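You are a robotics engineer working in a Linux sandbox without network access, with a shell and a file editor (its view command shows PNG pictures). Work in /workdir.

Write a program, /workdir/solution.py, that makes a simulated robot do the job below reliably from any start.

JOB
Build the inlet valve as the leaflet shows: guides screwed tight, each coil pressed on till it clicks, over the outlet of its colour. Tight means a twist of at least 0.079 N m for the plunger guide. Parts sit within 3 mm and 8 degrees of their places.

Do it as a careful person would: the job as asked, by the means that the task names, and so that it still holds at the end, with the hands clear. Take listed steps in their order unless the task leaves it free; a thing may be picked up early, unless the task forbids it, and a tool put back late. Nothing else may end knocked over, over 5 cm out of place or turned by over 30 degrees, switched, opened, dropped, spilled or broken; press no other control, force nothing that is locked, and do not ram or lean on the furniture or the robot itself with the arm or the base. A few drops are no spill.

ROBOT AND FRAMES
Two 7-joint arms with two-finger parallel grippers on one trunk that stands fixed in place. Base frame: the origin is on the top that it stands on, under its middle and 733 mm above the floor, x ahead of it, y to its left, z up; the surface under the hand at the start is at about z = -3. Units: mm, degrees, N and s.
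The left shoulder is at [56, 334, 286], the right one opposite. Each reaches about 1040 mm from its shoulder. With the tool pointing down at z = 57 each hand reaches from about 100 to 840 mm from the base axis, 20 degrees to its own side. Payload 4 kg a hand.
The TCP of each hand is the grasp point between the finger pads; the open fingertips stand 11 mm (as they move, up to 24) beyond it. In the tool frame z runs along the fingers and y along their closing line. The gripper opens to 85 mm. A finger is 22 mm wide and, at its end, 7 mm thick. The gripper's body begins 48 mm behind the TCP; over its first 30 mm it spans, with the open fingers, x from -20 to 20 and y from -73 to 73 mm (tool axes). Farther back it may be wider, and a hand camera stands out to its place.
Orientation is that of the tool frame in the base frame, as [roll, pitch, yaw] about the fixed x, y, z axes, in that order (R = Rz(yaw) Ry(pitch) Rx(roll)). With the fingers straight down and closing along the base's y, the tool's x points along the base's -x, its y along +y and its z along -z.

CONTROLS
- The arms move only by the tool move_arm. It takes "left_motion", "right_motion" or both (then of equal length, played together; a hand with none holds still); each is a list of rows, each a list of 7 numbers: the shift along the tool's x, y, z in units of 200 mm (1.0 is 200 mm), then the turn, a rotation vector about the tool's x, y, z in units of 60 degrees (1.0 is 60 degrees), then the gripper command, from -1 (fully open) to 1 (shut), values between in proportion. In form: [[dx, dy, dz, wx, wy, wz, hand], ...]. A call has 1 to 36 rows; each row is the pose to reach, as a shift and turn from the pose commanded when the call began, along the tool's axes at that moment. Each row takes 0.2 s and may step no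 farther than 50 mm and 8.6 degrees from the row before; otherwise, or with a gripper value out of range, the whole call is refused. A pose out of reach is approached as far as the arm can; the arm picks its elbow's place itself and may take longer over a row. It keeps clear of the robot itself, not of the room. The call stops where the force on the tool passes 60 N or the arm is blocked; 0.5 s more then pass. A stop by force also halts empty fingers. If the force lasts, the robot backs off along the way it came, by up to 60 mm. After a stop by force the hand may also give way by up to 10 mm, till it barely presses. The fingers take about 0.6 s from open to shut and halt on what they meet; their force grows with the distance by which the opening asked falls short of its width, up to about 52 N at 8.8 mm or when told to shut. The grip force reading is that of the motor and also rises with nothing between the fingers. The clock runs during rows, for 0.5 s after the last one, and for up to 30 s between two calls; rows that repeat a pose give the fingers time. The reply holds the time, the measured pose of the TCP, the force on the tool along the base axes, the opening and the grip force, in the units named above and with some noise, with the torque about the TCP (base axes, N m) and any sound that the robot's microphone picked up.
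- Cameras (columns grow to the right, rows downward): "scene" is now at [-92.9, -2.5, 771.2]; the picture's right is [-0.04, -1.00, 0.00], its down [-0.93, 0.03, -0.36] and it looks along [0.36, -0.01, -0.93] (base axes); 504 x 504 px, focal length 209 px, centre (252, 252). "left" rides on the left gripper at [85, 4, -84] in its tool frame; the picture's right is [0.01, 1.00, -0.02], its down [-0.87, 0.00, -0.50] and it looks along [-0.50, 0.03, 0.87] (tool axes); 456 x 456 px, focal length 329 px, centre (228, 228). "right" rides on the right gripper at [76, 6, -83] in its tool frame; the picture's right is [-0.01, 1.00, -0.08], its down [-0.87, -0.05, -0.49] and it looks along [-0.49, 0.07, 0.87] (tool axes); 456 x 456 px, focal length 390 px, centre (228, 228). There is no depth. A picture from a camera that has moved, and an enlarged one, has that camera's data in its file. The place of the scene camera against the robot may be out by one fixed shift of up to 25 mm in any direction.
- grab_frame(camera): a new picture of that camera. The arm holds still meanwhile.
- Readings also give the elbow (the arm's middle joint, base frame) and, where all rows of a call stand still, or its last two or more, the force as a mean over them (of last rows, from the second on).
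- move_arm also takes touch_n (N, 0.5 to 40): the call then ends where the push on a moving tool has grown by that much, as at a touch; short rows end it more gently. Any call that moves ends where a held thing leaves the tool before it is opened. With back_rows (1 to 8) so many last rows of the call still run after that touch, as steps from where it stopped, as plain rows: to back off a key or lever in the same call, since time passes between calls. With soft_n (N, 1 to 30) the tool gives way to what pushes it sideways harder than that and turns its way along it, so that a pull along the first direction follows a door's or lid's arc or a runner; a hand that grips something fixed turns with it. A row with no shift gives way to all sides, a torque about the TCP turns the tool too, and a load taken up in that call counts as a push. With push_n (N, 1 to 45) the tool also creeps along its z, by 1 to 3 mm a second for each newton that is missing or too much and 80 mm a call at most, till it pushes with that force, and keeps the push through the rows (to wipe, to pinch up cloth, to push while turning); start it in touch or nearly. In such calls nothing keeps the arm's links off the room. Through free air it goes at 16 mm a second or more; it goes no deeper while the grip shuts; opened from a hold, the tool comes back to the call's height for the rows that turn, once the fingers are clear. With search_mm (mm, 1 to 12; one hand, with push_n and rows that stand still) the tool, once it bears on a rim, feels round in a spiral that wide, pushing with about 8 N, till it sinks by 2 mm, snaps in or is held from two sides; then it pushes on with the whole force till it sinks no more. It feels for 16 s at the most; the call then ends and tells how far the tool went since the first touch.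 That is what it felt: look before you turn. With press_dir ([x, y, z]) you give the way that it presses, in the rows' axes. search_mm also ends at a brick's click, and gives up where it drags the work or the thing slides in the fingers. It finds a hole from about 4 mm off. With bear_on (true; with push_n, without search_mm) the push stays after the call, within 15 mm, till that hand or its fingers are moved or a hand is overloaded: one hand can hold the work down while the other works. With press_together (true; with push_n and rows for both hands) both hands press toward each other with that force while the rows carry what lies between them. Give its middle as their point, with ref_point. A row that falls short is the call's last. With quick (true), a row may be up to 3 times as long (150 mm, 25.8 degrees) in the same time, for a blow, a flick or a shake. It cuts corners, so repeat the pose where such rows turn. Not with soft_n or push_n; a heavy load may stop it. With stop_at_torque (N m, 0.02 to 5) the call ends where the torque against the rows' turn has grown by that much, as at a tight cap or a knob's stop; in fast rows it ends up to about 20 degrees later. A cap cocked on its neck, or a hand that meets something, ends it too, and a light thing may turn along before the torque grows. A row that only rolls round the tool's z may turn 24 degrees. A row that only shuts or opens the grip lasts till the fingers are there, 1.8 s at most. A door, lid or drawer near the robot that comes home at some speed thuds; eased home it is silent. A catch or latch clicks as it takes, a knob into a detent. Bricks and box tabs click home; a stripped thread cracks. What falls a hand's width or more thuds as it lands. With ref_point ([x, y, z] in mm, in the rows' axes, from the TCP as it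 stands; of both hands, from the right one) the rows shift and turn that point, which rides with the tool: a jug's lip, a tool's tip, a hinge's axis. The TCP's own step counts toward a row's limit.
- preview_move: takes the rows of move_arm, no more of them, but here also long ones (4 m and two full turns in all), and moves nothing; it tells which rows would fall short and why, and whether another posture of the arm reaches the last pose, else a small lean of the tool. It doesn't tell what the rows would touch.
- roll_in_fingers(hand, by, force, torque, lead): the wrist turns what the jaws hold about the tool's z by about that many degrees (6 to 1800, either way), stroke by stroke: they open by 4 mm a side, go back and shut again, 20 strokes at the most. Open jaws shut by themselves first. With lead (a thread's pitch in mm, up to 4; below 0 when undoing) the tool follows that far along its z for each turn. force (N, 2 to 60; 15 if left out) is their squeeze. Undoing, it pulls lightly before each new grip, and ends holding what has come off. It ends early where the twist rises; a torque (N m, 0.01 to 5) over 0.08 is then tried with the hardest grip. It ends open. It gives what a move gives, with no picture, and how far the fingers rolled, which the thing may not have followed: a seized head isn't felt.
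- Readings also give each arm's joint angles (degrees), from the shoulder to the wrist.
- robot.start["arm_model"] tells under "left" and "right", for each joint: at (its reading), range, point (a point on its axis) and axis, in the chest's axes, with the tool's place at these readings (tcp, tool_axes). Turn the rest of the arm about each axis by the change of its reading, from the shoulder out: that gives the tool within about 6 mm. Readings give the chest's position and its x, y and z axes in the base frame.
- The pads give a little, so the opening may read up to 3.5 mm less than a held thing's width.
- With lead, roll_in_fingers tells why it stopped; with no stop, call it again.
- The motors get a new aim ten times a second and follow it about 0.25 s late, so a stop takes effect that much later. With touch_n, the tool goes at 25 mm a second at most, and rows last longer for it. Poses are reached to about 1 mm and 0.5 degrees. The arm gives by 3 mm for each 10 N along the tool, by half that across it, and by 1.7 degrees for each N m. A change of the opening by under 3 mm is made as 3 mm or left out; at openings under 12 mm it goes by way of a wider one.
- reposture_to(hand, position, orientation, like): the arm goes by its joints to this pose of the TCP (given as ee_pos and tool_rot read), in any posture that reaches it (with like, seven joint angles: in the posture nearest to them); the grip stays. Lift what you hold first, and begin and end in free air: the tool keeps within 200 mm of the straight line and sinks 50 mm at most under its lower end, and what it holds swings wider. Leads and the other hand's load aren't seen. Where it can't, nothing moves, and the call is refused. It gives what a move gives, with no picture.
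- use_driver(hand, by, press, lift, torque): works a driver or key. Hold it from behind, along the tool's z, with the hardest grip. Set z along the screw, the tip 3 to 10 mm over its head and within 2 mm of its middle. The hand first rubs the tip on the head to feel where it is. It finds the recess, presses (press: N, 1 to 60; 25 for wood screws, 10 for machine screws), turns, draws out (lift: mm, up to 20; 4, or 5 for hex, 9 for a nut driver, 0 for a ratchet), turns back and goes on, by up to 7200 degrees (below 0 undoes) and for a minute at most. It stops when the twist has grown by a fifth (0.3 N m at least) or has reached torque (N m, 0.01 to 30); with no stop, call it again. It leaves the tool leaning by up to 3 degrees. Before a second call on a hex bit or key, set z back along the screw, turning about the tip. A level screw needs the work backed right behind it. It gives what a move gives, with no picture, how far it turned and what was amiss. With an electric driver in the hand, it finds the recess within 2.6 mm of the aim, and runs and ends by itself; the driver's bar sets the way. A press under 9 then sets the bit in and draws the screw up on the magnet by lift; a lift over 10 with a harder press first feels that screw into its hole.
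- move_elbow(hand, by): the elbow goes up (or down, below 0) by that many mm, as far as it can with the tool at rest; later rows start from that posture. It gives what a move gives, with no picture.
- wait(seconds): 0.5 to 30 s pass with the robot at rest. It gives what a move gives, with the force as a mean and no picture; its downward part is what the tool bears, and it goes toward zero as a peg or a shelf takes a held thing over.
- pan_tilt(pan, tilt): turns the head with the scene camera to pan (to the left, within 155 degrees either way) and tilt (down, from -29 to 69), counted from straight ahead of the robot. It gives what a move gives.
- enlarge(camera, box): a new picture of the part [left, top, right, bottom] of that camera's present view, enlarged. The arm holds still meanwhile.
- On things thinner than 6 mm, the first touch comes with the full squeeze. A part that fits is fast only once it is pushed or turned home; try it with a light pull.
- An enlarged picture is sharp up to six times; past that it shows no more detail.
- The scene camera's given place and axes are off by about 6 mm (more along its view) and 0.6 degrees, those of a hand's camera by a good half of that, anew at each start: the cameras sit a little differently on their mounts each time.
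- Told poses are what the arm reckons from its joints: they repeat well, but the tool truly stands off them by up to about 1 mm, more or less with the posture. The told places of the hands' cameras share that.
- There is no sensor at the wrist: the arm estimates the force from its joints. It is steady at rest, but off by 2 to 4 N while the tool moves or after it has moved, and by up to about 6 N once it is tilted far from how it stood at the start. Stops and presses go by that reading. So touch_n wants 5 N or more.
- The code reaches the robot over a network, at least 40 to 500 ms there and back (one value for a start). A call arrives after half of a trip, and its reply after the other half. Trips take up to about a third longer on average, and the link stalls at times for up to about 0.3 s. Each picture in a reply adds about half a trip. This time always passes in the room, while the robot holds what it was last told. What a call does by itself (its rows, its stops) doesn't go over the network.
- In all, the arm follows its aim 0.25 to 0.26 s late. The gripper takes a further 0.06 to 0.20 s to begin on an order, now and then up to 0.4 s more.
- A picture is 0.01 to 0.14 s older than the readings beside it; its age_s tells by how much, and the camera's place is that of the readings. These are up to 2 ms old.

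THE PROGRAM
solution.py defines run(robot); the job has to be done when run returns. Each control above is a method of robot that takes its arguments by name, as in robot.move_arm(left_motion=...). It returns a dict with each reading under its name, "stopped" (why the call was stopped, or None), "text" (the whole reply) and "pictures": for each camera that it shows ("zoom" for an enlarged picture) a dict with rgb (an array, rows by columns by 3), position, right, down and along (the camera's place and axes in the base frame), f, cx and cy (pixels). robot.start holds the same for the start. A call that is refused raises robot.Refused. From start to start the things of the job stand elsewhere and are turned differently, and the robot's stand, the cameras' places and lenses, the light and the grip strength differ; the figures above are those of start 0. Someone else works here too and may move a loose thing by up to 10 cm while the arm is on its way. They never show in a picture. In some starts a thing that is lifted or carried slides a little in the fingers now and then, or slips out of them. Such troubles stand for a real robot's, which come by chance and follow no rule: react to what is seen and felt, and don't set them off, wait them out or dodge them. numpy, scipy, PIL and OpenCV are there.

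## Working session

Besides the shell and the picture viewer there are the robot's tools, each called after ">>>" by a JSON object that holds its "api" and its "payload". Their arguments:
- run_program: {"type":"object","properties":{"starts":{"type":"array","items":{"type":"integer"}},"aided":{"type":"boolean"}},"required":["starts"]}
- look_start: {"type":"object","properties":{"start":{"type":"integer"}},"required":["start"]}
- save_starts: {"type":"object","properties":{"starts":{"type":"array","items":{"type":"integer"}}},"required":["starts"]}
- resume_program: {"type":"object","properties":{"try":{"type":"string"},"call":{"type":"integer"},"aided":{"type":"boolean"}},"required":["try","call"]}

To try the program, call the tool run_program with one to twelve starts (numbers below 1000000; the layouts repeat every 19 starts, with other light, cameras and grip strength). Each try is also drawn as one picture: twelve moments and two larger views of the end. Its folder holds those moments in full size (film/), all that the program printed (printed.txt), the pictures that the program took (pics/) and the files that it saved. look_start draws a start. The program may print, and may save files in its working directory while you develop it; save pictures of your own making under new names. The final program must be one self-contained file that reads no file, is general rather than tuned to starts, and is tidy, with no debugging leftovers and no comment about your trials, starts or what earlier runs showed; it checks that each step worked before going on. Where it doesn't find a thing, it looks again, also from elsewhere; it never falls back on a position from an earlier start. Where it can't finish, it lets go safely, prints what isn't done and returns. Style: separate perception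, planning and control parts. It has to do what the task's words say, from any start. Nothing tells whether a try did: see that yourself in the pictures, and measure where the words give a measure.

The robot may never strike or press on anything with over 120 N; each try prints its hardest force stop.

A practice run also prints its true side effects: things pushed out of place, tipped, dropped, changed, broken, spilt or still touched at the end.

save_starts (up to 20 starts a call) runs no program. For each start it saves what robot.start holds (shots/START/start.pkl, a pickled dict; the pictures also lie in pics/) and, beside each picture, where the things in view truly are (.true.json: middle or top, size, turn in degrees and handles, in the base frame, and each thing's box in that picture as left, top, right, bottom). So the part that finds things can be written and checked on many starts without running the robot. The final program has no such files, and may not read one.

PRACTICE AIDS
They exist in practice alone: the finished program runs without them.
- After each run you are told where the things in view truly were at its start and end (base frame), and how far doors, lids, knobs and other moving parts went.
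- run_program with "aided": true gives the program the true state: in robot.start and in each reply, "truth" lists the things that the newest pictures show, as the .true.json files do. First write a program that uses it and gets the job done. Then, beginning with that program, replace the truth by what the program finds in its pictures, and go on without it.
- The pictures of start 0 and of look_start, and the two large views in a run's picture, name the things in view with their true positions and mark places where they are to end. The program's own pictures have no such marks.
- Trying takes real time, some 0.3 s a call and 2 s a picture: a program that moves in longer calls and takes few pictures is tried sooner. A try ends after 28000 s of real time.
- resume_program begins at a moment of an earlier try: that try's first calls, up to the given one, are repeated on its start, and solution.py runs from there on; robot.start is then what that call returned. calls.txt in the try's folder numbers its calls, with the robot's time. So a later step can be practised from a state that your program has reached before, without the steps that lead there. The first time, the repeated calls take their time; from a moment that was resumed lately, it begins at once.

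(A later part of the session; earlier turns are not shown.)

View /workdir/runs/002_start1/pics/000_scene.png

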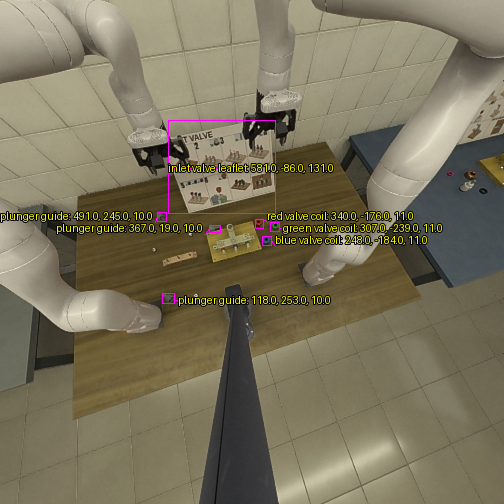

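```bash
cd /workdir; mkdir -p dev; cat > dev/ov.py <<'E'
import pickle,json,numpy as np,cv2
ims=[]
for s in range(19):
    st=pickle.load(open(f'shots/{s}/start.pkl','rb'))
    th={}
    for c in ('scene','left','right'):
        for t in json.load(open(f'shots/{s}/pics/000_{c}.true.json'))['things']:
            th[(t['name'],tuple(t['centre']))]=t
    print('---',s,st['left_ee_pos'],st['right_ee_pos'],st['head pan, tilt'],[round(st['pictures'][c]['f']) for c in ('scene','left','right')],[st['pictures'][c]['rgb'].shape[0] for c in ('scene','left','right')])
    for k in sorted(th):
        t=th[k]; print('   ',t['name'],t['centre'],t['size'],t['yaw'],t['tilt'],t['foot_top_z'])
    im=st['pictures']['scene']['rgb'][60:340,100:420]
    ims.append(cv2.resize(im,None,fx=2,fy=2,interpolation=cv2.INTER_CUBIC))
ims.append(ims[0]*0)
for k in range(4):
    sub=ims[k*6:k*6+6]
    while len(sub)<6: sub.append(ims[0]*0)
    cv2.imwrite(f'dev/ov{k}.png',np.vstack([np.hstack(sub[:3]),np.hstack(sub[3:])])[...,::-1])
E
python3 dev/ov.py
```

```text
--- 0 [396.7, 232.8, 324.6] [437.5, -141.7, 328.9] [-2.1, 68.8] [209, 329, 390] [504, 456, 456]
    blue valve coil [278.0, -85.0, 10.0] [30.0, 36.0, 26.0] -53.0 0 [-3.0, 23.0]
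    green valve coil [508.0, -16.0, 10.0] [30.0, 36.0, 26.0] -87.0 0 [-3.0, 23.0]
    inlet sieve [184.0, -342.0, 7.0] [24.0, 24.0, 20.0] -42.0 0 [-3.0, 17.0]
    inlet valve leaflet [688.0, -100.0, 129.0] [420.0, 193.0, 265.0] -98.0 0 [-3.0, 262.0]
    plunger guide [471.0, 398.0, 9.0] [27.0, 27.0, 46.0] 136.0 103 [-10.0, 27.0]
    plunger guide [472.0, 163.0, 9.0] [27.0, 27.0, 46.0] 116.0 103 [-10.0, 27.0]
    plunger guide [548.0, 244.0, 9.0] [27.0, 27.0, 46.0] 128.0 103 [-10.0, 27.0]
    red valve coil [206.0, -181.0, 10.0] [30.0, 36.0, 26.0] -19.0 0 [-3.0, 23.0]
    steel plunger [389.0, 179.0, 14.0] [6.0, 6.0, 26.0] -92.0 0 [1.0, 27.0]
    steel plunger [390.0, 224.0, 14.0] [6.0, 6.0, 26.0] -92.0 0 [1.0, 27.0]
    steel plunger [391.0, 269.0, 14.0] [6.0, 6.0, 26.0] -92.0 0 [1.0, 27.0]
    valve diaphragm [309.0, 77.0, 4.0] [16.0, 16.0, 14.0] 160.0 0 [-3.0, 11.0]
    valve diaphragm [396.0, -134.0, 4.0] [16.0, 16.0, 14.0] 44.0 0 [-3.0, 11.0]
--- 1 [448.3, 102.9, 294.9] [410.9, -207.0, 351.3] [-14.9, 68.8] [197, 374, 372] [504, 456, 456]
    blue valve coil [248.0, -184.0, 11.0] [30.0, 36.0, 26.0] -168.0 0 [-2.0, 24.0]
    green valve coil [307.0, -239.0, 11.0] [30.0, 36.0, 26.0] -47.0 0 [-2.0, 24.0]
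    inlet valve leaflet [581.0, -86.0, 131.0] [420.0, 193.0, 265.0] -88.0 0 [-2.0, 263.0]
    plunger guide [118.0, 253.0, 10.0] [27.0, 27.0, 46.0] 45.0 103 [-8.0, 28.0]
    plunger guide [367.0, 19.0, 10.0] [27.0, 27.0, 46.0] -83.0 103 [-8.0, 28.0]
    plunger guide [491.0, 245.0, 10.0] [27.0, 27.0, 46.0] 25.0 103 [-8.0, 28.0]
    red valve coil [340.0, -176.0, 11.0] [30.0, 36.0, 26.0] -174.0 0 [-2.0, 24.0]
    valve diaphragm [330.0, 287.0, 5.0] [16.0, 16.0, 14.0] -123.0 0 [-2.0, 12.0]
    valve diaphragm [362.0, 128.0, 5.0] [16.0, 16.0, 14.0] 53.0 0 [-2.0, 12.0]
--- 2 [474.2, 266.1, 276.8] [436.9, -142.9, 342.1] [-3.5, 62.9] [238, 341, 348] [504, 456, 456]
    blue valve coil [177.0, -234.0, 7.0] [30.0, 36.0, 26.0] -17.0 0 [-6.0, 20.0]
    green valve coil [268.0, -328.0, 7.0] [30.0, 36.0, 26.0] -158.0 0 [-6.0, 20.0]
    inlet sieve [369.0, -233.0, 4.0] [24.0, 24.0, 20.0] -164.0 0 [-6.0, 14.0]
    inlet valve leaflet [620.0, -139.0, 126.0] [420.0, 193.0, 265.0] -98.0 0 [-6.0, 259.0]
    plunger guide [413.0, -127.0, 5.0] [27.0, 27.0, 46.0] -60.0 103 [-13.0, 24.0]
    plunger guide [474.0, 174.0, 5.0] [27.0, 27.0, 46.0] 146.0 103 [-13.0, 24.0]
    plunger guide [591.0, 180.0, 5.0] [27.0, 27.0, 46.0] 153.0 103 [-13.0, 24.0]
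    red valve coil [71.0, -74.0, 7.0] [30.0, 36.0, 26.0] 46.0 0 [-6.0, 20.0]
    steel plunger [337.0, 137.0, 11.0] [6.0, 6.0, 26.0] -95.0 0 [-2.0, 24.0]
    steel plunger [345.0, 200.0, 11.0] [6.0, 6.0, 26.0] -99.0 0 [-2.0, 24.0]
    steel plunger [351.0, 245.0, 11.0] [6.0, 6.0, 26.0] -99.0 0 [-2.0, 24.0]
    valve diaphragm [366.0, 74.0, 1.0] [16.0, 16.0, 14.0] 6.0 0 [-6.0, 8.0]
    valve diaphragm [386.0, 343.0, 1.0] [16.0, 16.0, 14.0] 90.0 0 [-6.0, 8.0]
--- 3 [434.5, 152.4, 273.0] [440.1, -134.7, 340.1] [-20.7, 65.5] [190, 332, 397] [504, 456, 456]
    blue valve coil [62.0, -224.0, 9.0] [30.0, 36.0, 26.0] 90.0 0 [-4.0, 22.0]
    green valve coil [196.0, -237.0, 9.0] [30.0, 36.0, 26.0] 52.0 0 [-4.0, 22.0]
    inlet sieve [436.0, 196.0, 6.0] [24.0, 24.0, 20.0] 125.0 0 [-4.0, 16.0]
    inlet valve leaflet [355.0, -355.0, 128.0] [420.0, 193.0, 265.0] -134.0 0 [-4.0, 261.0]
    plunger guide [134.0, 13.0, 8.0] [27.0, 27.0, 46.0] -156.0 103 [-11.0, 26.0]
    plunger guide [325.0, -65.0, 8.0] [27.0, 27.0, 46.0] 66.0 103 [-11.0, 26.0]
    plunger guide [406.0, -37.0, 8.0] [27.0, 27.0, 46.0] -110.0 103 [-11.0, 26.0]
    red valve coil [-97.0, -36.0, 9.0] [30.0, 36.0, 26.0] 67.0 0 [-4.0, 22.0]
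    steel plunger [328.0, 67.0, 13.0] [6.0, 6.0, 26.0] -136.0 0 [0.0, 26.0]
    steel plunger [361.0, 99.0, 13.0] [6.0, 6.0, 26.0] -136.0 0 [0.0, 26.0]
    steel plunger [393.0, 130.0, 13.0] [6.0, 6.0, 26.0] -136.0 0 [0.0, 26.0]
    valve diaphragm [521.0, 167.0, 3.0] [16.0, 16.0, 14.0] -8.0 0 [-4.0, 10.0]
--- 4 [444.7, 442.3, 281.6] [375.9, -16.3, 364.8] [4.3, 61.6] [257, 370, 387] [504, 456, 456]
    blue valve coil [347.0, -224.0, 11.0] [30.0, 36.0, 26.0] 76.0 0 [-2.0, 24.0]
    green valve coil [207.0, -316.0, 11.0] [30.0, 36.0, 26.0] -138.0 0 [-2.0, 24.0]
    inlet sieve [209.0, 184.0, 8.0] [24.0, 24.0, 20.0] 140.0 0 [-2.0, 18.0]
    inlet valve leaflet [570.0, 102.0, 131.0] [420.0, 193.0, 265.0] -81.0 0 [-2.0, 264.0]
    plunger guide [316.0, 335.0, 10.0] [27.0, 27.0, 46.0] 42.0 103 [-8.0, 29.0]
    plunger guide [317.0, -118.0, 10.0] [27.0, 27.0, 46.0] -114.0 103 [-8.0, 29.0]
    plunger guide [364.0, 245.0, 10.0] [27.0, 27.0, 46.0] -93.0 103 [-8.0, 29.0]
    red valve coil [453.0, -69.0, 11.0] [30.0, 36.0, 26.0] 4.0 0 [-2.0, 24.0]
--- 5 [473.0, 267.7, 319.9] [429.4, -165.5, 303.6] [9.1, 58.8] [248, 397, 353] [504, 456, 456]
    blue valve coil [434.0, -279.0, 4.0] [30.0, 36.0, 26.0] 105.0 0 [-9.0, 17.0]
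    green valve coil [519.0, -140.0, 4.0] [30.0, 36.0, 26.0] -42.0 0 [-9.0, 17.0]
    inlet sieve [334.0, -267.0, 1.0] [24.0, 24.0, 20.0] -176.0 0 [-9.0, 11.0]
    inlet valve leaflet [703.0, 58.0, 124.0] [420.0, 193.0, 265.0] -89.0 0 [-9.0, 256.0]
    plunger guide [139.0, 98.0, 3.0] [27.0, 27.0, 46.0] -126.0 103 [-15.0, 21.0]
    plunger guide [470.0, 208.0, 3.0] [27.0, 27.0, 46.0] -97.0 103 [-15.0, 21.0]
    plunger guide [527.0, 49.0, 3.0] [27.0, 27.0, 46.0] 131.0 103 [-15.0, 21.0]
    red valve coil [517.0, -56.0, 4.0] [30.0, 36.0, 26.0] -21.0 0 [-9.0, 17.0]
    steel plunger [396.0, 242.0, 8.0] [6.0, 6.0, 26.0] -95.0 0 [-5.0, 21.0]
    steel plunger [400.0, 287.0, 8.0] [6.0, 6.0, 26.0] -95.0 0 [-5.0, 21.0]
    steel plunger [403.0, 332.0, 8.0] [6.0, 6.0, 26.0] -95.0 0 [-5.0, 21.0]
    valve diaphragm [539.0, 216.0, -2.0] [16.0, 16.0, 14.0] -175.0 0 [-9.0, 5.0]
--- 6 [401.9, 224.2, 313.2] [453.7, -73.8, 344.5] [5.8, 68.8] [252, 404, 340] [504, 456, 456]
    blue valve coil [192.0, 172.0, 11.0] [30.0, 36.0, 26.0] -127.0 0 [-2.0, 24.0]
    green valve coil [307.0, -162.0, 11.0] [30.0, 36.0, 26.0] 24.0 0 [-2.0, 24.0]
    inlet sieve [233.0, -101.0, 8.0] [24.0, 24.0, 20.0] 41.0 0 [-2.0, 18.0]
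    inlet valve leaflet [468.0, 40.0, 130.0] [420.0, 193.0, 265.0] -81.0 0 [-2.0, 263.0]
    plunger guide [78.0, 179.0, 9.0] [27.0, 27.0, 46.0] -158.0 103 [-9.0, 28.0]
    plunger guide [85.0, 57.0, 9.0] [27.0, 27.0, 46.0] -158.0 103 [-9.0, 28.0]
    plunger guide [164.0, 278.0, 9.0] [27.0, 27.0, 46.0] -120.0 103 [-9.0, 28.0]
    red valve coil [156.0, -230.0, 11.0] [30.0, 36.0, 26.0] -64.0 0 [-2.0, 24.0]
--- 7 [457.2, 294.2, 271.0] [455.2, -65.7, 288.0] [4.6, 67.2] [220, 351, 363] [504, 456, 456]
    blue valve coil [191.0, 285.0, 4.0] [30.0, 36.0, 26.0] -138.0 0 [-9.0, 17.0]
    green valve coil [281.0, -123.0, 4.0] [30.0, 36.0, 26.0] -144.0 0 [-9.0, 17.0]
    inlet sieve [219.0, -232.0, 1.0] [24.0, 24.0, 20.0] 150.0 0 [-9.0, 11.0]
    inlet valve leaflet [558.0, 48.0, 123.0] [420.0, 193.0, 265.0] -101.0 0 [-9.0, 256.0]
    plunger guide [219.0, 235.0, 3.0] [27.0, 27.0, 46.0] 59.0 103 [-16.0, 21.0]
    plunger guide [374.0, -66.0, 3.0] [27.0, 27.0, 46.0] -173.0 103 [-16.0, 21.0]
    plunger guide [400.0, 250.0, 3.0] [27.0, 27.0, 46.0] 41.0 103 [-16.0, 21.0]
    red valve coil [327.0, -263.0, 4.0] [30.0, 36.0, 26.0] -84.0 0 [-9.0, 17.0]
    valve diaphragm [357.0, 167.0, -2.0] [16.0, 16.0, 14.0] -75.0 0 [-9.0, 5.0]
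    valve diaphragm [358.0, 1.0, -2.0] [16.0, 16.0, 14.0] 68.0 0 [-9.0, 5.0]
--- 8 [422.8, 180.7, 340.7] [443.9, -120.7, 319.9] [8.0, 59.3] [189, 384, 361] [504, 456, 456]
    blue valve coil [635.0, 218.0, 4.0] [30.0, 36.0, 26.0] 169.0 0 [-9.0, 17.0]
    green valve coil [420.0, -53.0, 4.0] [30.0, 36.0, 26.0] 147.0 0 [-9.0, 17.0]
    inlet sieve [226.0, -280.0, 1.0] [24.0, 24.0, 20.0] 75.0 0 [-9.0, 11.0]
    inlet valve leaflet [648.0, -50.0, 123.0] [420.0, 193.0, 265.0] -98.0 0 [-9.0, 256.0]
    plunger guide [364.0, 226.0, 3.0] [27.0, 27.0, 46.0] 103.0 99 [-14.0, 20.0]
    plunger guide [394.0, 431.0, 3.0] [27.0, 27.0, 46.0] -172.0 103 [-16.0, 21.0]
    plunger guide [570.0, 244.0, 3.0] [27.0, 27.0, 46.0] -63.0 103 [-16.0, 21.0]
    red valve coil [473.0, -163.0, 4.0] [30.0, 36.0, 26.0] -173.0 0 [-9.0, 17.0]
    steel plunger [381.0, 264.0, 8.0] [6.0, 6.0, 26.0] -102.0 0 [-5.0, 21.0]
    steel plunger [391.0, 309.0, 8.0] [6.0, 6.0, 26.0] -102.0 0 [-5.0, 21.0]
    steel plunger [400.0, 353.0, 8.0] [6.0, 6.0, 26.0] -102.0 0 [-5.0, 21.0]
    valve diaphragm [320.0, -86.0, -2.0] [16.0, 16.0, 14.0] -81.0 0 [-9.0, 5.0]
    valve diaphragm [492.0, 244.0, -2.0] [16.0, 16.0, 14.0] -31.0 0 [-9.0, 5.0]
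--- 9 [453.5, 531.7, 338.2] [373.5, 47.0, 238.2] [0.1, 57.7] [188, 332, 342] [504, 456, 456]
    blue valve coil [316.0, -115.0, 12.0] [30.0, 36.0, 26.0] 112.0 0 [-1.0, 25.0]
    green valve coil [376.0, 104.0, 12.0] [30.0, 36.0, 26.0] 40.0 0 [-1.0, 25.0]
    inlet sieve [208.0, -117.0, 9.0] [24.0, 24.0, 20.0] -161.0 0 [-1.0, 19.0]
    inlet valve leaflet [583.0, -7.0, 132.0] [420.0, 193.0, 265.0] -79.0 0 [-1.0, 265.0]
    plunger guide [81.0, 69.0, 11.0] [27.0, 27.0, 46.0] 121.0 103 [-7.0, 30.0]
    plunger guide [137.0, -102.0, 11.0] [27.0, 27.0, 46.0] 152.0 103 [-7.0, 30.0]
    plunger guide [188.0, 56.0, 11.0] [27.0, 27.0, 46.0] 108.0 103 [-7.0, 30.0]
    red valve coil [231.0, -282.0, 12.0] [30.0, 36.0, 26.0] -136.0 0 [-1.0, 25.0]
    steel plunger [254.0, 183.0, 16.0] [6.0, 6.0, 26.0] -73.0 0 [3.0, 29.0]
    valve diaphragm [447.0, 355.0, 6.0] [16.0, 16.0, 14.0] 159.0 0 [-1.0, 13.0]
    valve diaphragm [500.0, 214.0, 6.0] [16.0, 16.0, 14.0] 141.0 0 [-1.0, 13.0]
--- 10 [435.7, 147.6, 336.3] [469.1, -274.0, 303.3] [-1.0, 59.8] [198, 324, 319] [504, 456, 456]
    blue valve coil [467.0, -90.0, 9.0] [30.0, 36.0, 26.0] -125.0 0 [-4.0, 22.0]
    green valve coil [292.0, -288.0, 9.0] [30.0, 36.0, 26.0] 42.0 0 [-4.0, 22.0]
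    inlet sieve [416.0, -160.0, 6.0] [24.0, 24.0, 20.0] 167.0 0 [-4.0, 16.0]
    inlet valve leaflet [672.0, -135.0, 129.0] [420.0, 193.0, 265.0] -100.0 0 [-4.0, 262.0]
    plunger guide [204.0, 246.0, 8.0] [27.0, 27.0, 46.0] -118.0 103 [-10.0, 27.0]
    plunger guide [398.0, -204.0, 8.0] [27.0, 27.0, 46.0] -34.0 103 [-10.0, 27.0]
    plunger guide [569.0, 203.0, 8.0] [27.0, 27.0, 46.0] -17.0 103 [-10.0, 27.0]
    red valve coil [475.0, -202.0, 9.0] [30.0, 36.0, 26.0] 119.0 0 [-4.0, 22.0]
    steel plunger [383.0, 136.0, 13.0] [6.0, 6.0, 26.0] -102.0 0 [0.0, 26.0]
    steel plunger [392.0, 180.0, 13.0] [6.0, 6.0, 26.0] -102.0 0 [0.0, 26.0]
    steel plunger [399.0, 245.0, 13.0] [6.0, 6.0, 26.0] -105.0 0 [0.0, 26.0]
    valve diaphragm [470.0, 101.0, 3.0] [16.0, 16.0, 14.0] -141.0 0 [-4.0, 10.0]
    valve diaphragm [483.0, -28.0, 3.0] [16.0, 16.0, 14.0] -100.0 0 [-4.0, 10.0]
--- 11 [411.1, 205.9, 343.3] [424.0, -178.6, 314.3] [2.2, 68.8] [251, 383, 385] [504, 456, 456]
    blue valve coil [310.0, 129.0, 12.0] [30.0, 36.0, 26.0] 127.0 0 [-1.0, 25.0]
    green valve coil [250.0, -249.0, 12.0] [30.0, 36.0, 26.0] 49.0 0 [-1.0, 25.0]
    inlet sieve [132.0, -224.0, 9.0] [24.0, 24.0, 20.0] -110.0 0 [-1.0, 19.0]
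    inlet valve leaflet [586.0, -51.0, 132.0] [420.0, 193.0, 265.0] -85.0 0 [-1.0, 264.0]
    plunger guide [190.0, 334.0, 11.0] [27.0, 27.0, 46.0] 62.0 103 [-8.0, 29.0]
    plunger guide [339.0, 314.0, 11.0] [27.0, 27.0, 46.0] 91.0 103 [-8.0, 29.0]
    plunger guide [412.0, 19.0, 11.0] [27.0, 27.0, 46.0] -150.0 103 [-8.0, 29.0]
    red valve coil [72.0, -66.0, 12.0] [30.0, 36.0, 26.0] -140.0 0 [-1.0, 25.0]
    valve diaphragm [417.0, 159.0, 6.0] [16.0, 16.0, 14.0] -171.0 0 [-1.0, 13.0]
--- 12 [430.0, 501.8, 273.2] [374.1, 31.0, 362.2] [-6.8, 68.8] [233, 376, 338] [504, 456, 456]
    blue valve coil [130.0, -279.0, 9.0] [30.0, 36.0, 26.0] 169.0 0 [-4.0, 22.0]
    green valve coil [320.0, -104.0, 9.0] [30.0, 36.0, 26.0] 75.0 0 [-4.0, 22.0]
    inlet sieve [180.0, 177.0, 6.0] [24.0, 24.0, 20.0] 81.0 0 [-4.0, 16.0]
    inlet valve leaflet [557.0, -122.0, 129.0] [420.0, 193.0, 265.0] -92.0 0 [-4.0, 261.0]
    plunger guide [58.0, 172.0, 8.0] [27.0, 27.0, 46.0] 163.0 103 [-10.0, 26.0]
    plunger guide [181.0, 22.0, 8.0] [27.0, 27.0, 46.0] 64.0 103 [-10.0, 26.0]
    plunger guide [370.0, 310.0, 8.0] [27.0, 27.0, 46.0] 141.0 103 [-10.0, 26.0]
    red valve coil [230.0, -136.0, 9.0] [30.0, 36.0, 26.0] 168.0 0 [-4.0, 22.0]
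    steel plunger [294.0, 237.0, 13.0] [6.0, 6.0, 26.0] -99.0 0 [0.0, 26.0]
--- 13 [430.1, 456.5, 330.1] [371.7, 57.2, 230.2] [-8.3, 69.4] [195, 335, 327] [504, 456, 456]
    blue valve coil [113.0, -142.0, 4.0] [30.0, 36.0, 26.0] 142.0 0 [-9.0, 17.0]
    green valve coil [149.0, 52.0, 4.0] [30.0, 36.0, 26.0] -155.0 0 [-9.0, 17.0]
    inlet sieve [93.0, 239.0, 1.0] [24.0, 24.0, 20.0] -119.0 0 [-9.0, 11.0]
    inlet valve leaflet [527.0, -95.0, 124.0] [420.0, 193.0, 265.0] -80.0 0 [-9.0, 256.0]
    plunger guide [173.0, 219.0, 3.0] [27.0, 27.0, 46.0] 155.0 103 [-15.0, 21.0]
    plunger guide [246.0, 351.0, 3.0] [27.0, 27.0, 46.0] 58.0 103 [-15.0, 21.0]
    plunger guide [324.0, 259.0, 3.0] [27.0, 27.0, 46.0] -60.0 103 [-15.0, 21.0]
    red valve coil [267.0, -211.0, 4.0] [30.0, 36.0, 26.0] 129.0 0 [-9.0, 17.0]
    valve diaphragm [337.0, 1.0, -2.0] [16.0, 16.0, 14.0] 151.0 0 [-9.0, 5.0]
    valve diaphragm [364.0, 130.0, -2.0] [16.0, 16.0, 14.0] -84.0 0 [-9.0, 5.0]
--- 14 [439.4, 135.4, 347.1] [385.9, -250.2, 355.0] [-2.9, 68.6] [219, 341, 404] [504, 456, 456]
    blue valve coil [192.0, 13.0, 13.0] [30.0, 36.0, 26.0] 123.0 0 [0.0, 26.0]
    green valve coil [268.0, -404.0, 13.0] [30.0, 36.0, 26.0] 85.0 0 [0.0, 26.0]
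    inlet sieve [400.0, -271.0, 10.0] [24.0, 24.0, 20.0] -131.0 0 [0.0, 20.0]
    inlet valve leaflet [593.0, 155.0, 132.0] [420.0, 193.0, 265.0] -71.0 0 [0.0, 265.0]
    plunger guide [102.0, 244.0, 12.0] [27.0, 27.0, 46.0] 148.0 103 [-7.0, 30.0]
    plunger guide [103.0, 94.0, 12.0] [27.0, 27.0, 46.0] 4.0 103 [-7.0, 30.0]
    plunger guide [434.0, -16.0, 12.0] [27.0, 27.0, 46.0] -48.0 103 [-7.0, 30.0]
    red valve coil [392.0, -141.0, 13.0] [30.0, 36.0, 26.0] -2.0 0 [0.0, 26.0]
    valve diaphragm [375.0, 96.0, 7.0] [16.0, 16.0, 14.0] -52.0 0 [0.0, 14.0]
--- 15 [433.0, 155.1, 281.9] [481.3, -252.9, 271.0] [-2.4, 68.8] [254, 397, 358] [504, 456, 456]
    blue valve coil [268.0, -174.0, 3.0] [30.0, 36.0, 26.0] 11.0 0 [-10.0, 16.0]
    green valve coil [158.0, -81.0, 3.0] [30.0, 36.0, 26.0] 150.0 0 [-10.0, 16.0]
    inlet sieve [330.0, -206.0, 0.0] [24.0, 24.0, 20.0] 159.0 0 [-10.0, 10.0]
    inlet valve leaflet [631.0, 61.0, 123.0] [420.0, 193.0, 265.0] -84.0 0 [-10.0, 256.0]
    plunger guide [213.0, -30.0, 2.0] [27.0, 27.0, 46.0] 22.0 103 [-16.0, 21.0]
    plunger guide [249.0, 110.0, 2.0] [27.0, 27.0, 46.0] 1.0 103 [-16.0, 21.0]
    plunger guide [443.0, 163.0, 2.0] [27.0, 27.0, 46.0] 49.0 103 [-16.0, 21.0]
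    red valve coil [384.0, -189.0, 3.0] [30.0, 36.0, 26.0] -33.0 0 [-10.0, 16.0]
    valve diaphragm [421.0, 4.0, -3.0] [16.0, 16.0, 14.0] 87.0 0 [-10.0, 4.0]
    valve diaphragm [449.0, 50.0, -3.0] [16.0, 16.0, 14.0] 1.0 0 [-10.0, 4.0]
--- 16 [550.3, 431.8, 261.7] [452.4, -86.6, 273.5] [5.8, 61.4] [254, 390, 385] [504, 456, 456]
    blue valve coil [532.0, -20.0, 9.0] [30.0, 36.0, 26.0] 122.0 0 [-4.0, 22.0]
    green valve coil [114.0, -241.0, 9.0] [30.0, 36.0, 26.0] -29.0 0 [-4.0, 22.0]
    inlet sieve [465.0, -8.0, 6.0] [24.0, 24.0, 20.0] 169.0 0 [-4.0, 16.0]
    inlet valve leaflet [662.0, 93.0, 129.0] [420.0, 193.0, 265.0] -83.0 0 [-4.0, 262.0]
    plunger guide [306.0, 155.0, 8.0] [27.0, 27.0, 46.0] 166.0 103 [-10.0, 27.0]
    plunger guide [370.0, 279.0, 8.0] [27.0, 27.0, 46.0] 155.0 103 [-10.0, 27.0]
    plunger guide [470.0, 217.0, 8.0] [27.0, 27.0, 46.0] 126.0 103 [-10.0, 27.0]
    red valve coil [243.0, -143.0, 9.0] [30.0, 36.0, 26.0] -142.0 0 [-4.0, 22.0]
    valve diaphragm [466.0, -59.0, 3.0] [16.0, 16.0, 14.0] 23.0 0 [-4.0, 10.0]
--- 17 [536.0, 362.3, 275.2] [458.7, -41.5, 265.9] [4.0, 59.8] [200, 336, 334] [504, 456, 456]
    blue valve coil [267.0, -144.0, 13.0] [30.0, 36.0, 26.0] 174.0 0 [0.0, 26.0]
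    green valve coil [239.0, -84.0, 13.0] [30.0, 36.0, 26.0] -114.0 0 [0.0, 26.0]
    inlet sieve [389.0, -203.0, 10.0] [24.0, 24.0, 20.0] 74.0 0 [0.0, 20.0]
    inlet valve leaflet [562.0, 115.0, 132.0] [420.0, 193.0, 265.0] -102.0 0 [0.0, 265.0]
    plunger guide [40.0, 131.0, 12.0] [27.0, 27.0, 46.0] -73.0 103 [-7.0, 30.0]
    plunger guide [341.0, -99.0, 12.0] [27.0, 27.0, 46.0] -92.0 103 [-7.0, 30.0]
    plunger guide [367.0, 63.0, 12.0] [27.0, 27.0, 46.0] -112.0 103 [-7.0, 30.0]
    red valve coil [160.0, -330.0, 13.0] [30.0, 36.0, 26.0] -133.0 0 [0.0, 26.0]
    valve diaphragm [394.0, 310.0, 7.0] [16.0, 16.0, 14.0] -117.0 0 [0.0, 14.0]
--- 18 [482.5, 461.1, 312.8] [376.1, 8.7, 356.1] [-1.9, 60.7] [250, 340, 377] [504, 456, 456]
    blue valve coil [222.0, -238.0, 5.0] [30.0, 36.0, 26.0] -175.0 0 [-8.0, 18.0]
    green valve coil [156.0, -314.0, 5.0] [30.0, 36.0, 26.0] 0.0 0 [-8.0, 18.0]
    inlet sieve [237.0, 95.0, 2.0] [24.0, 24.0, 20.0] 94.0 0 [-8.0, 12.0]
    inlet valve leaflet [628.0, 18.0, 125.0] [420.0, 193.0, 265.0] -99.0 0 [-8.0, 257.0]
    plunger guide [201.0, 306.0, 4.0] [27.0, 27.0, 46.0] 152.0 103 [-15.0, 22.0]
    plunger guide [321.0, 366.0, 4.0] [27.0, 27.0, 46.0] -3.0 103 [-15.0, 22.0]
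    plunger guide [394.0, -185.0, 4.0] [27.0, 27.0, 46.0] -47.0 103 [-15.0, 22.0]
    red valve coil [257.0, -132.0, 5.0] [30.0, 36.0, 26.0] -174.0 0 [-8.0, 18.0]
    steel plunger [324.0, 184.0, 9.0] [6.0, 6.0, 26.0] -82.0 0 [-4.0, 22.0]
    steel plunger [327.0, 247.0, 9.0] [6.0, 6.0, 26.0] -95.0 0 [-4.0, 22.0]
    valve diaphragm [424.0, -119.0, -1.0] [16.0, 16.0, 14.0] 19.0 0 [-8.0, 6.0]
    valve diaphragm [503.0, 238.0, -1.0] [16.0, 16.0, 14.0] -30.0 0 [-8.0, 6.0]
```

View /workdir/dev/ov0.png

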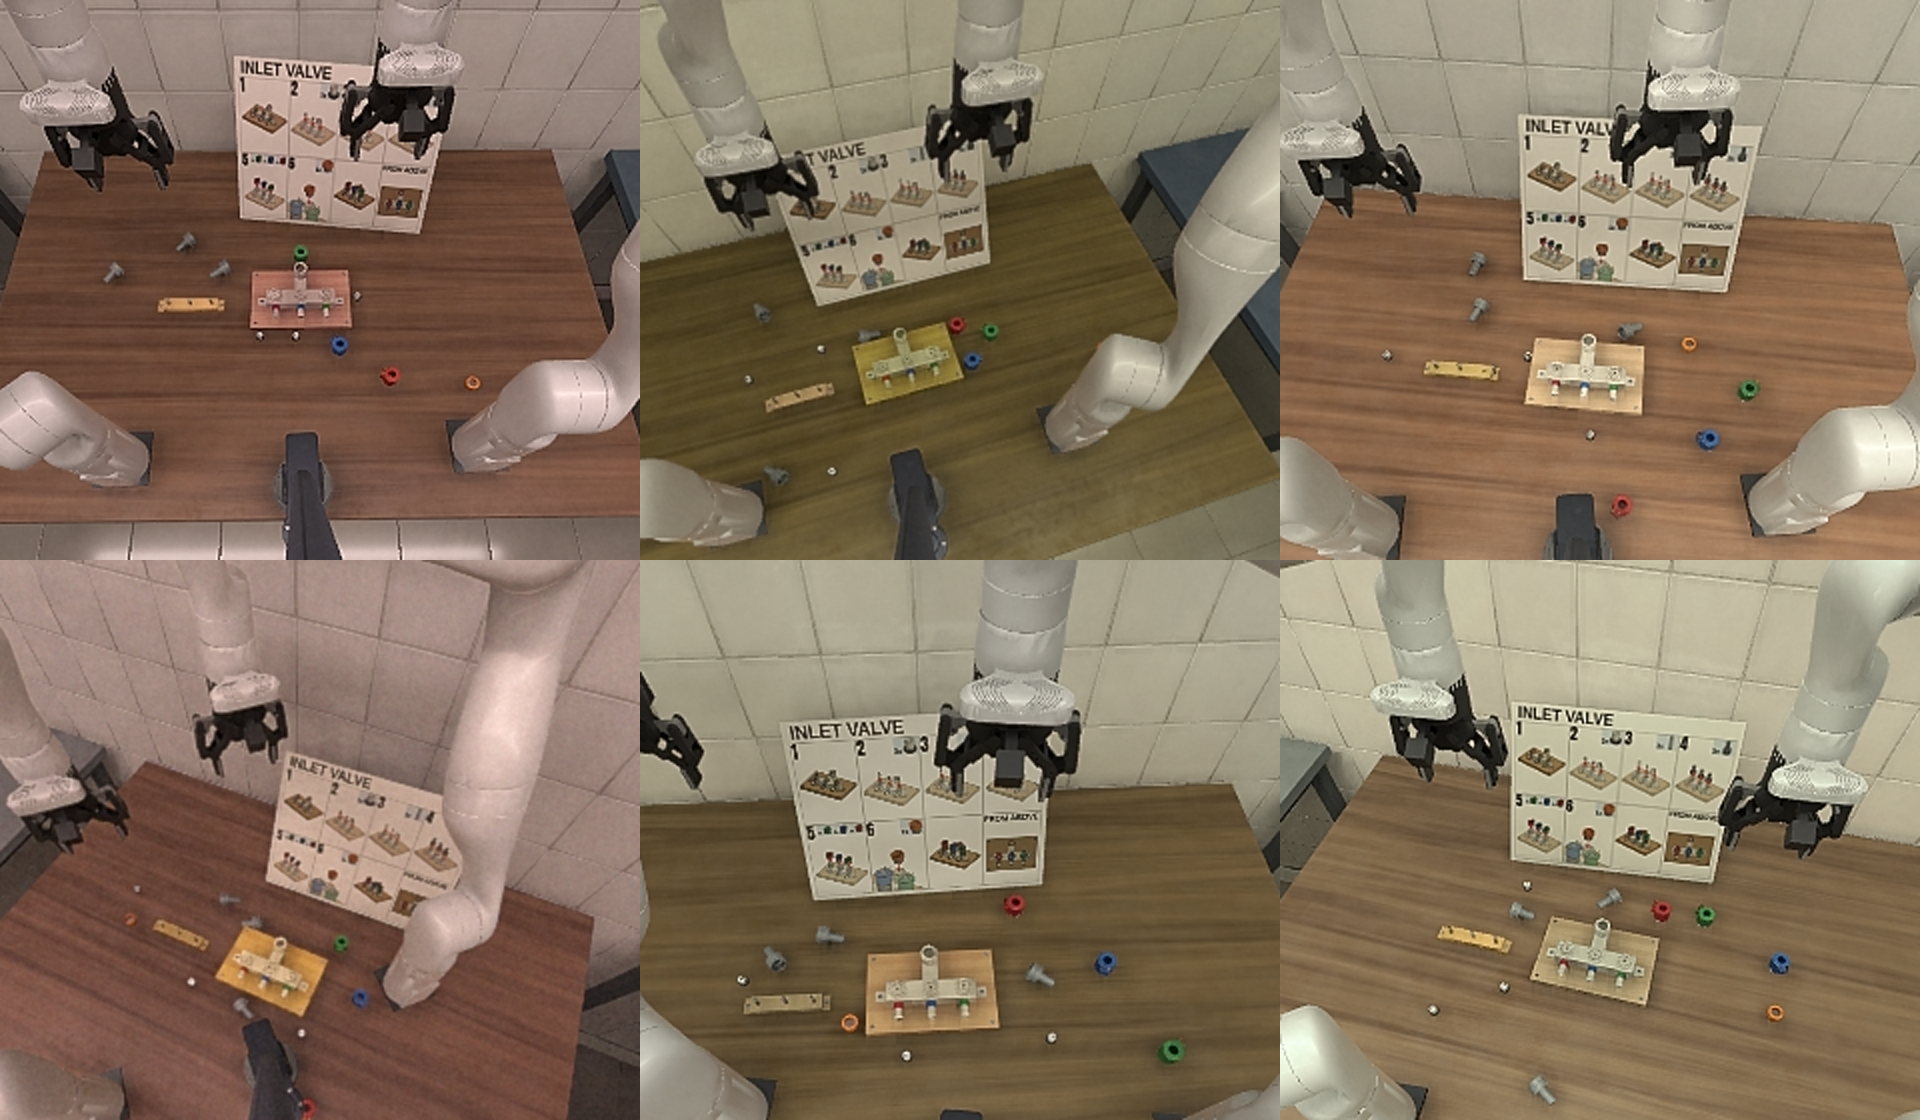

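View /workdir/dev/ov1.png

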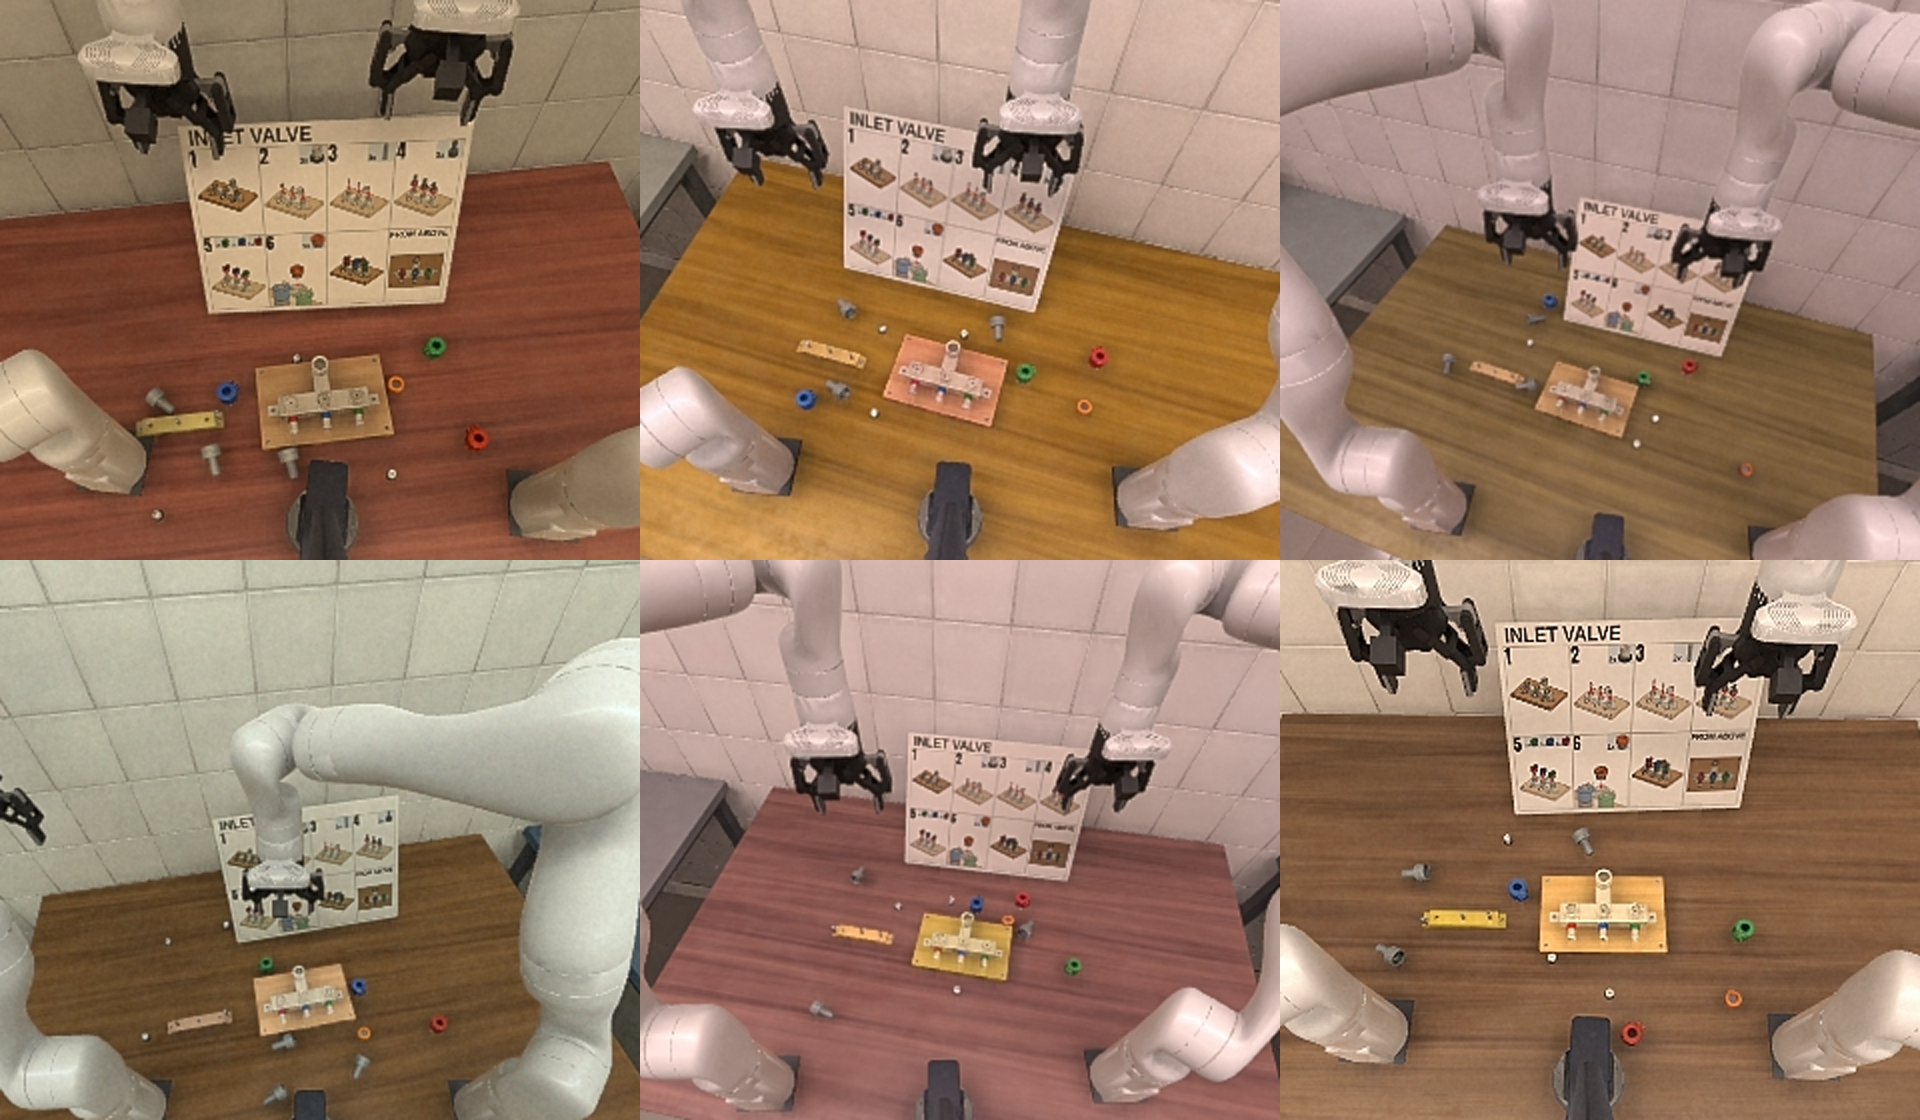

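View /workdir/dev/ov2.png

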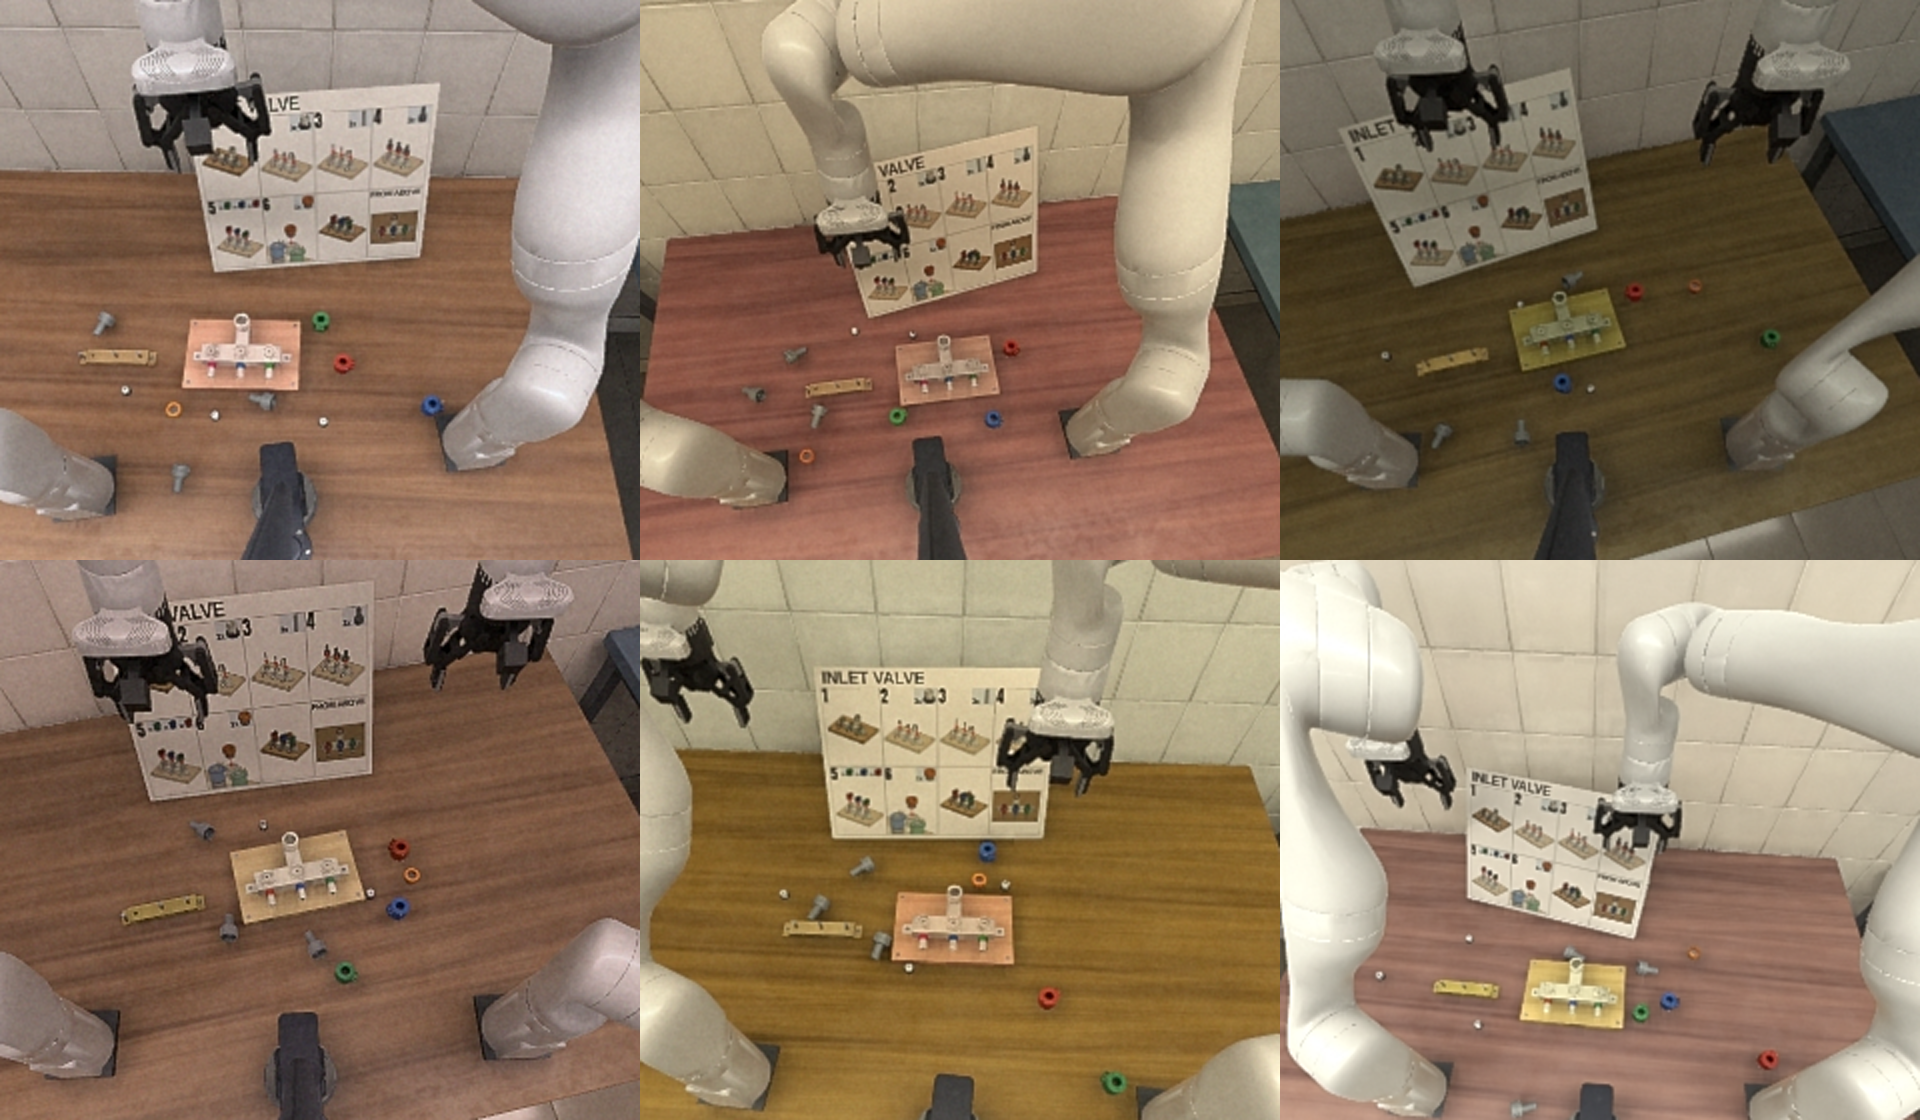

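```bash
cd /workdir; cat > dev/base.py <<'E'
import numpy as np, cv2, pickle
from scipy.spatial.transform import Rotation as Rot
def rpy(r): return Rot.from_euler('xyz', r, degrees=True).as_matrix()
def Rz(a): return Rot.from_euler('z', a, degrees=True).as_matrix()
def Ry(a): return Rot.from_euler('y', a, degrees=True).as_matrix()
def Rx(a): return Rot.from_euler('x', a, degrees=True).as_matrix()
DOWN=np.diag([-1.,1.,-1.])
class Arm:
    def __init__(s, robot, side):
        s.r=robot; s.side=side; s.last=robot.start
        s.p=np.array(s.last[side+'_ee_pos'],float); s.R=rpy(s.last[side+'_tool_rot']); s.g=1-2*min(s.last[side+'_opening'],85)/85
    def mp(s): return np.array(s.last[s.side+'_ee_pos'],float)
    def mR(s): return rpy(s.last[s.side+'_tool_rot'])
    def sync(s): s.p=s.mp(); s.R=s.mR()
    def show(s,tag=''):
        l=s.last; d=s.side
        print(tag,d,'t',l['time_s'],'p',l[d+'_ee_pos'],'cmd',s.p.round(1),'r',l[d+'_tool_rot'],'F',l[d+'_wrist_force'],'T',l[d+'_ft_torque'],'o',l[d+'_opening'],'gf',l[d+'_grip_force'],'q',l[d+'_joint angles'],'stop',l['stopped'], {k:v for k,v in l.items() if not k.startswith(('left_','right_','chest','head')) and k not in('text','pictures','time_s','stopped','truth','arm_model')})
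    def go(s,p=None,R=None,op=None,step=45,astep=8,hold=0,**kw):
        p=s.p if p is None else np.array(p,float); R=s.R if R is None else R
        if op is not None: s.g=float(np.clip(1-2*op/85,-1,1))
        while True:
            d=s.R.T@(p-s.p); w=Rot.from_matrix(s.R.T@R).as_rotvec(degrees=True)
            n=max(1,int(np.ceil(max(np.linalg.norm(d)/step,np.linalg.norm(w)/astep))))
            m=min(n,36-hold)
            rows=[[*(d*k/n/200),*(w*k/n/60),s.g] for k in range(1,m+1)]
            rows+= [rows[-1]]*hold
            s.last=s.r.move_arm(**{s.side+'_motion':[[float(x) for x in r] for r in rows]},**kw)
            s.p=s.p+s.R@d*m/n; s.R=s.R@Rot.from_rotvec(w*m/n,degrees=True).as_matrix()
            if s.last['stopped'] or kw: s.sync(); break
            if m==n: break
        return s.last
    def cam(s):
        pic=s.r.start['pictures'][s.side]; p=np.array(s.r.start[s.side+'_ee_pos']); R=rpy(s.r.start[s.side+'_tool_rot'])
        return R.T@(pic['position']-p), R.T@np.array([pic['right'],pic['down'],pic['along']]).T
    def look_pose(s,target,R,dist):
        c,A=s.cam()
        return np.array(target)-R@(c+A[:,2]*dist)
def savepic(name,pic):
    cv2.imwrite(name+'.png',pic['rgb'][...,::-1]); pickle.dump(pic,open(name+'.pkl','wb'))
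E
cat > dev/p1.py <<'E'
def run(robot):
    L=Arm(robot,'left'); R=Arm(robot,'right')
    r=L.go([380,330,330]); L.show(); print(r['text']); print(r.keys(), r['pictures'].keys())
    R.go([380,-330,330]); R.show()
    r=robot.grab_frame(camera='scene'); print(r['text']); savepic('scene',r['pictures']['scene'])
    print(r.get('truth'))
    pic=r['pictures']['scene']
    def proj(pic,p):
        d=np.array(p)-pic['position']; z=d@pic['along']; return pic['cx']+pic['f']*(d@pic['right'])/z, pic['cy']+pic['f']*(d@pic['down'])/z
    lf=[t for t in r['truth'] if 'leaflet' in t['name']][0]
    b=lf['box']; mx=(b[0]+b[2])//2; my=(b[1]+b[3])//2
    for i,bb in enumerate([[b[0],b[1],mx+5,my+5],[mx-5,b[1],b[2],my+5],[b[0],my-5,mx+5,b[3]],[mx-5,my-5,b[2],b[3]]]):
        r=robot.enlarge(camera='scene',box=bb); savepic(f'leaf{i}',r['pictures']['zoom'])
    print(r['text'])
    c=np.array(lf['centre'])
    for i,(dy,dz) in enumerate([(155,50),(52,50),(-52,50),(-155,50),(-155,-60),(-52,-60),(52,-60),(155,-60)]):
        Rr=Ry(-20)@DOWN
        t=c+[dz*0.7,dy,dz]
        A=L if dy>-500 else R
        A.go(A.look_pose(t,Rr,330),Rr); A.show()
        r=robot.enlarge(camera='left',box=[128,128,328,328]); savepic(f'leafh{i}',r['pictures']['zoom'])
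E
cat dev/base.py dev/p1.py > solution.py
```

```text
(no output)
```

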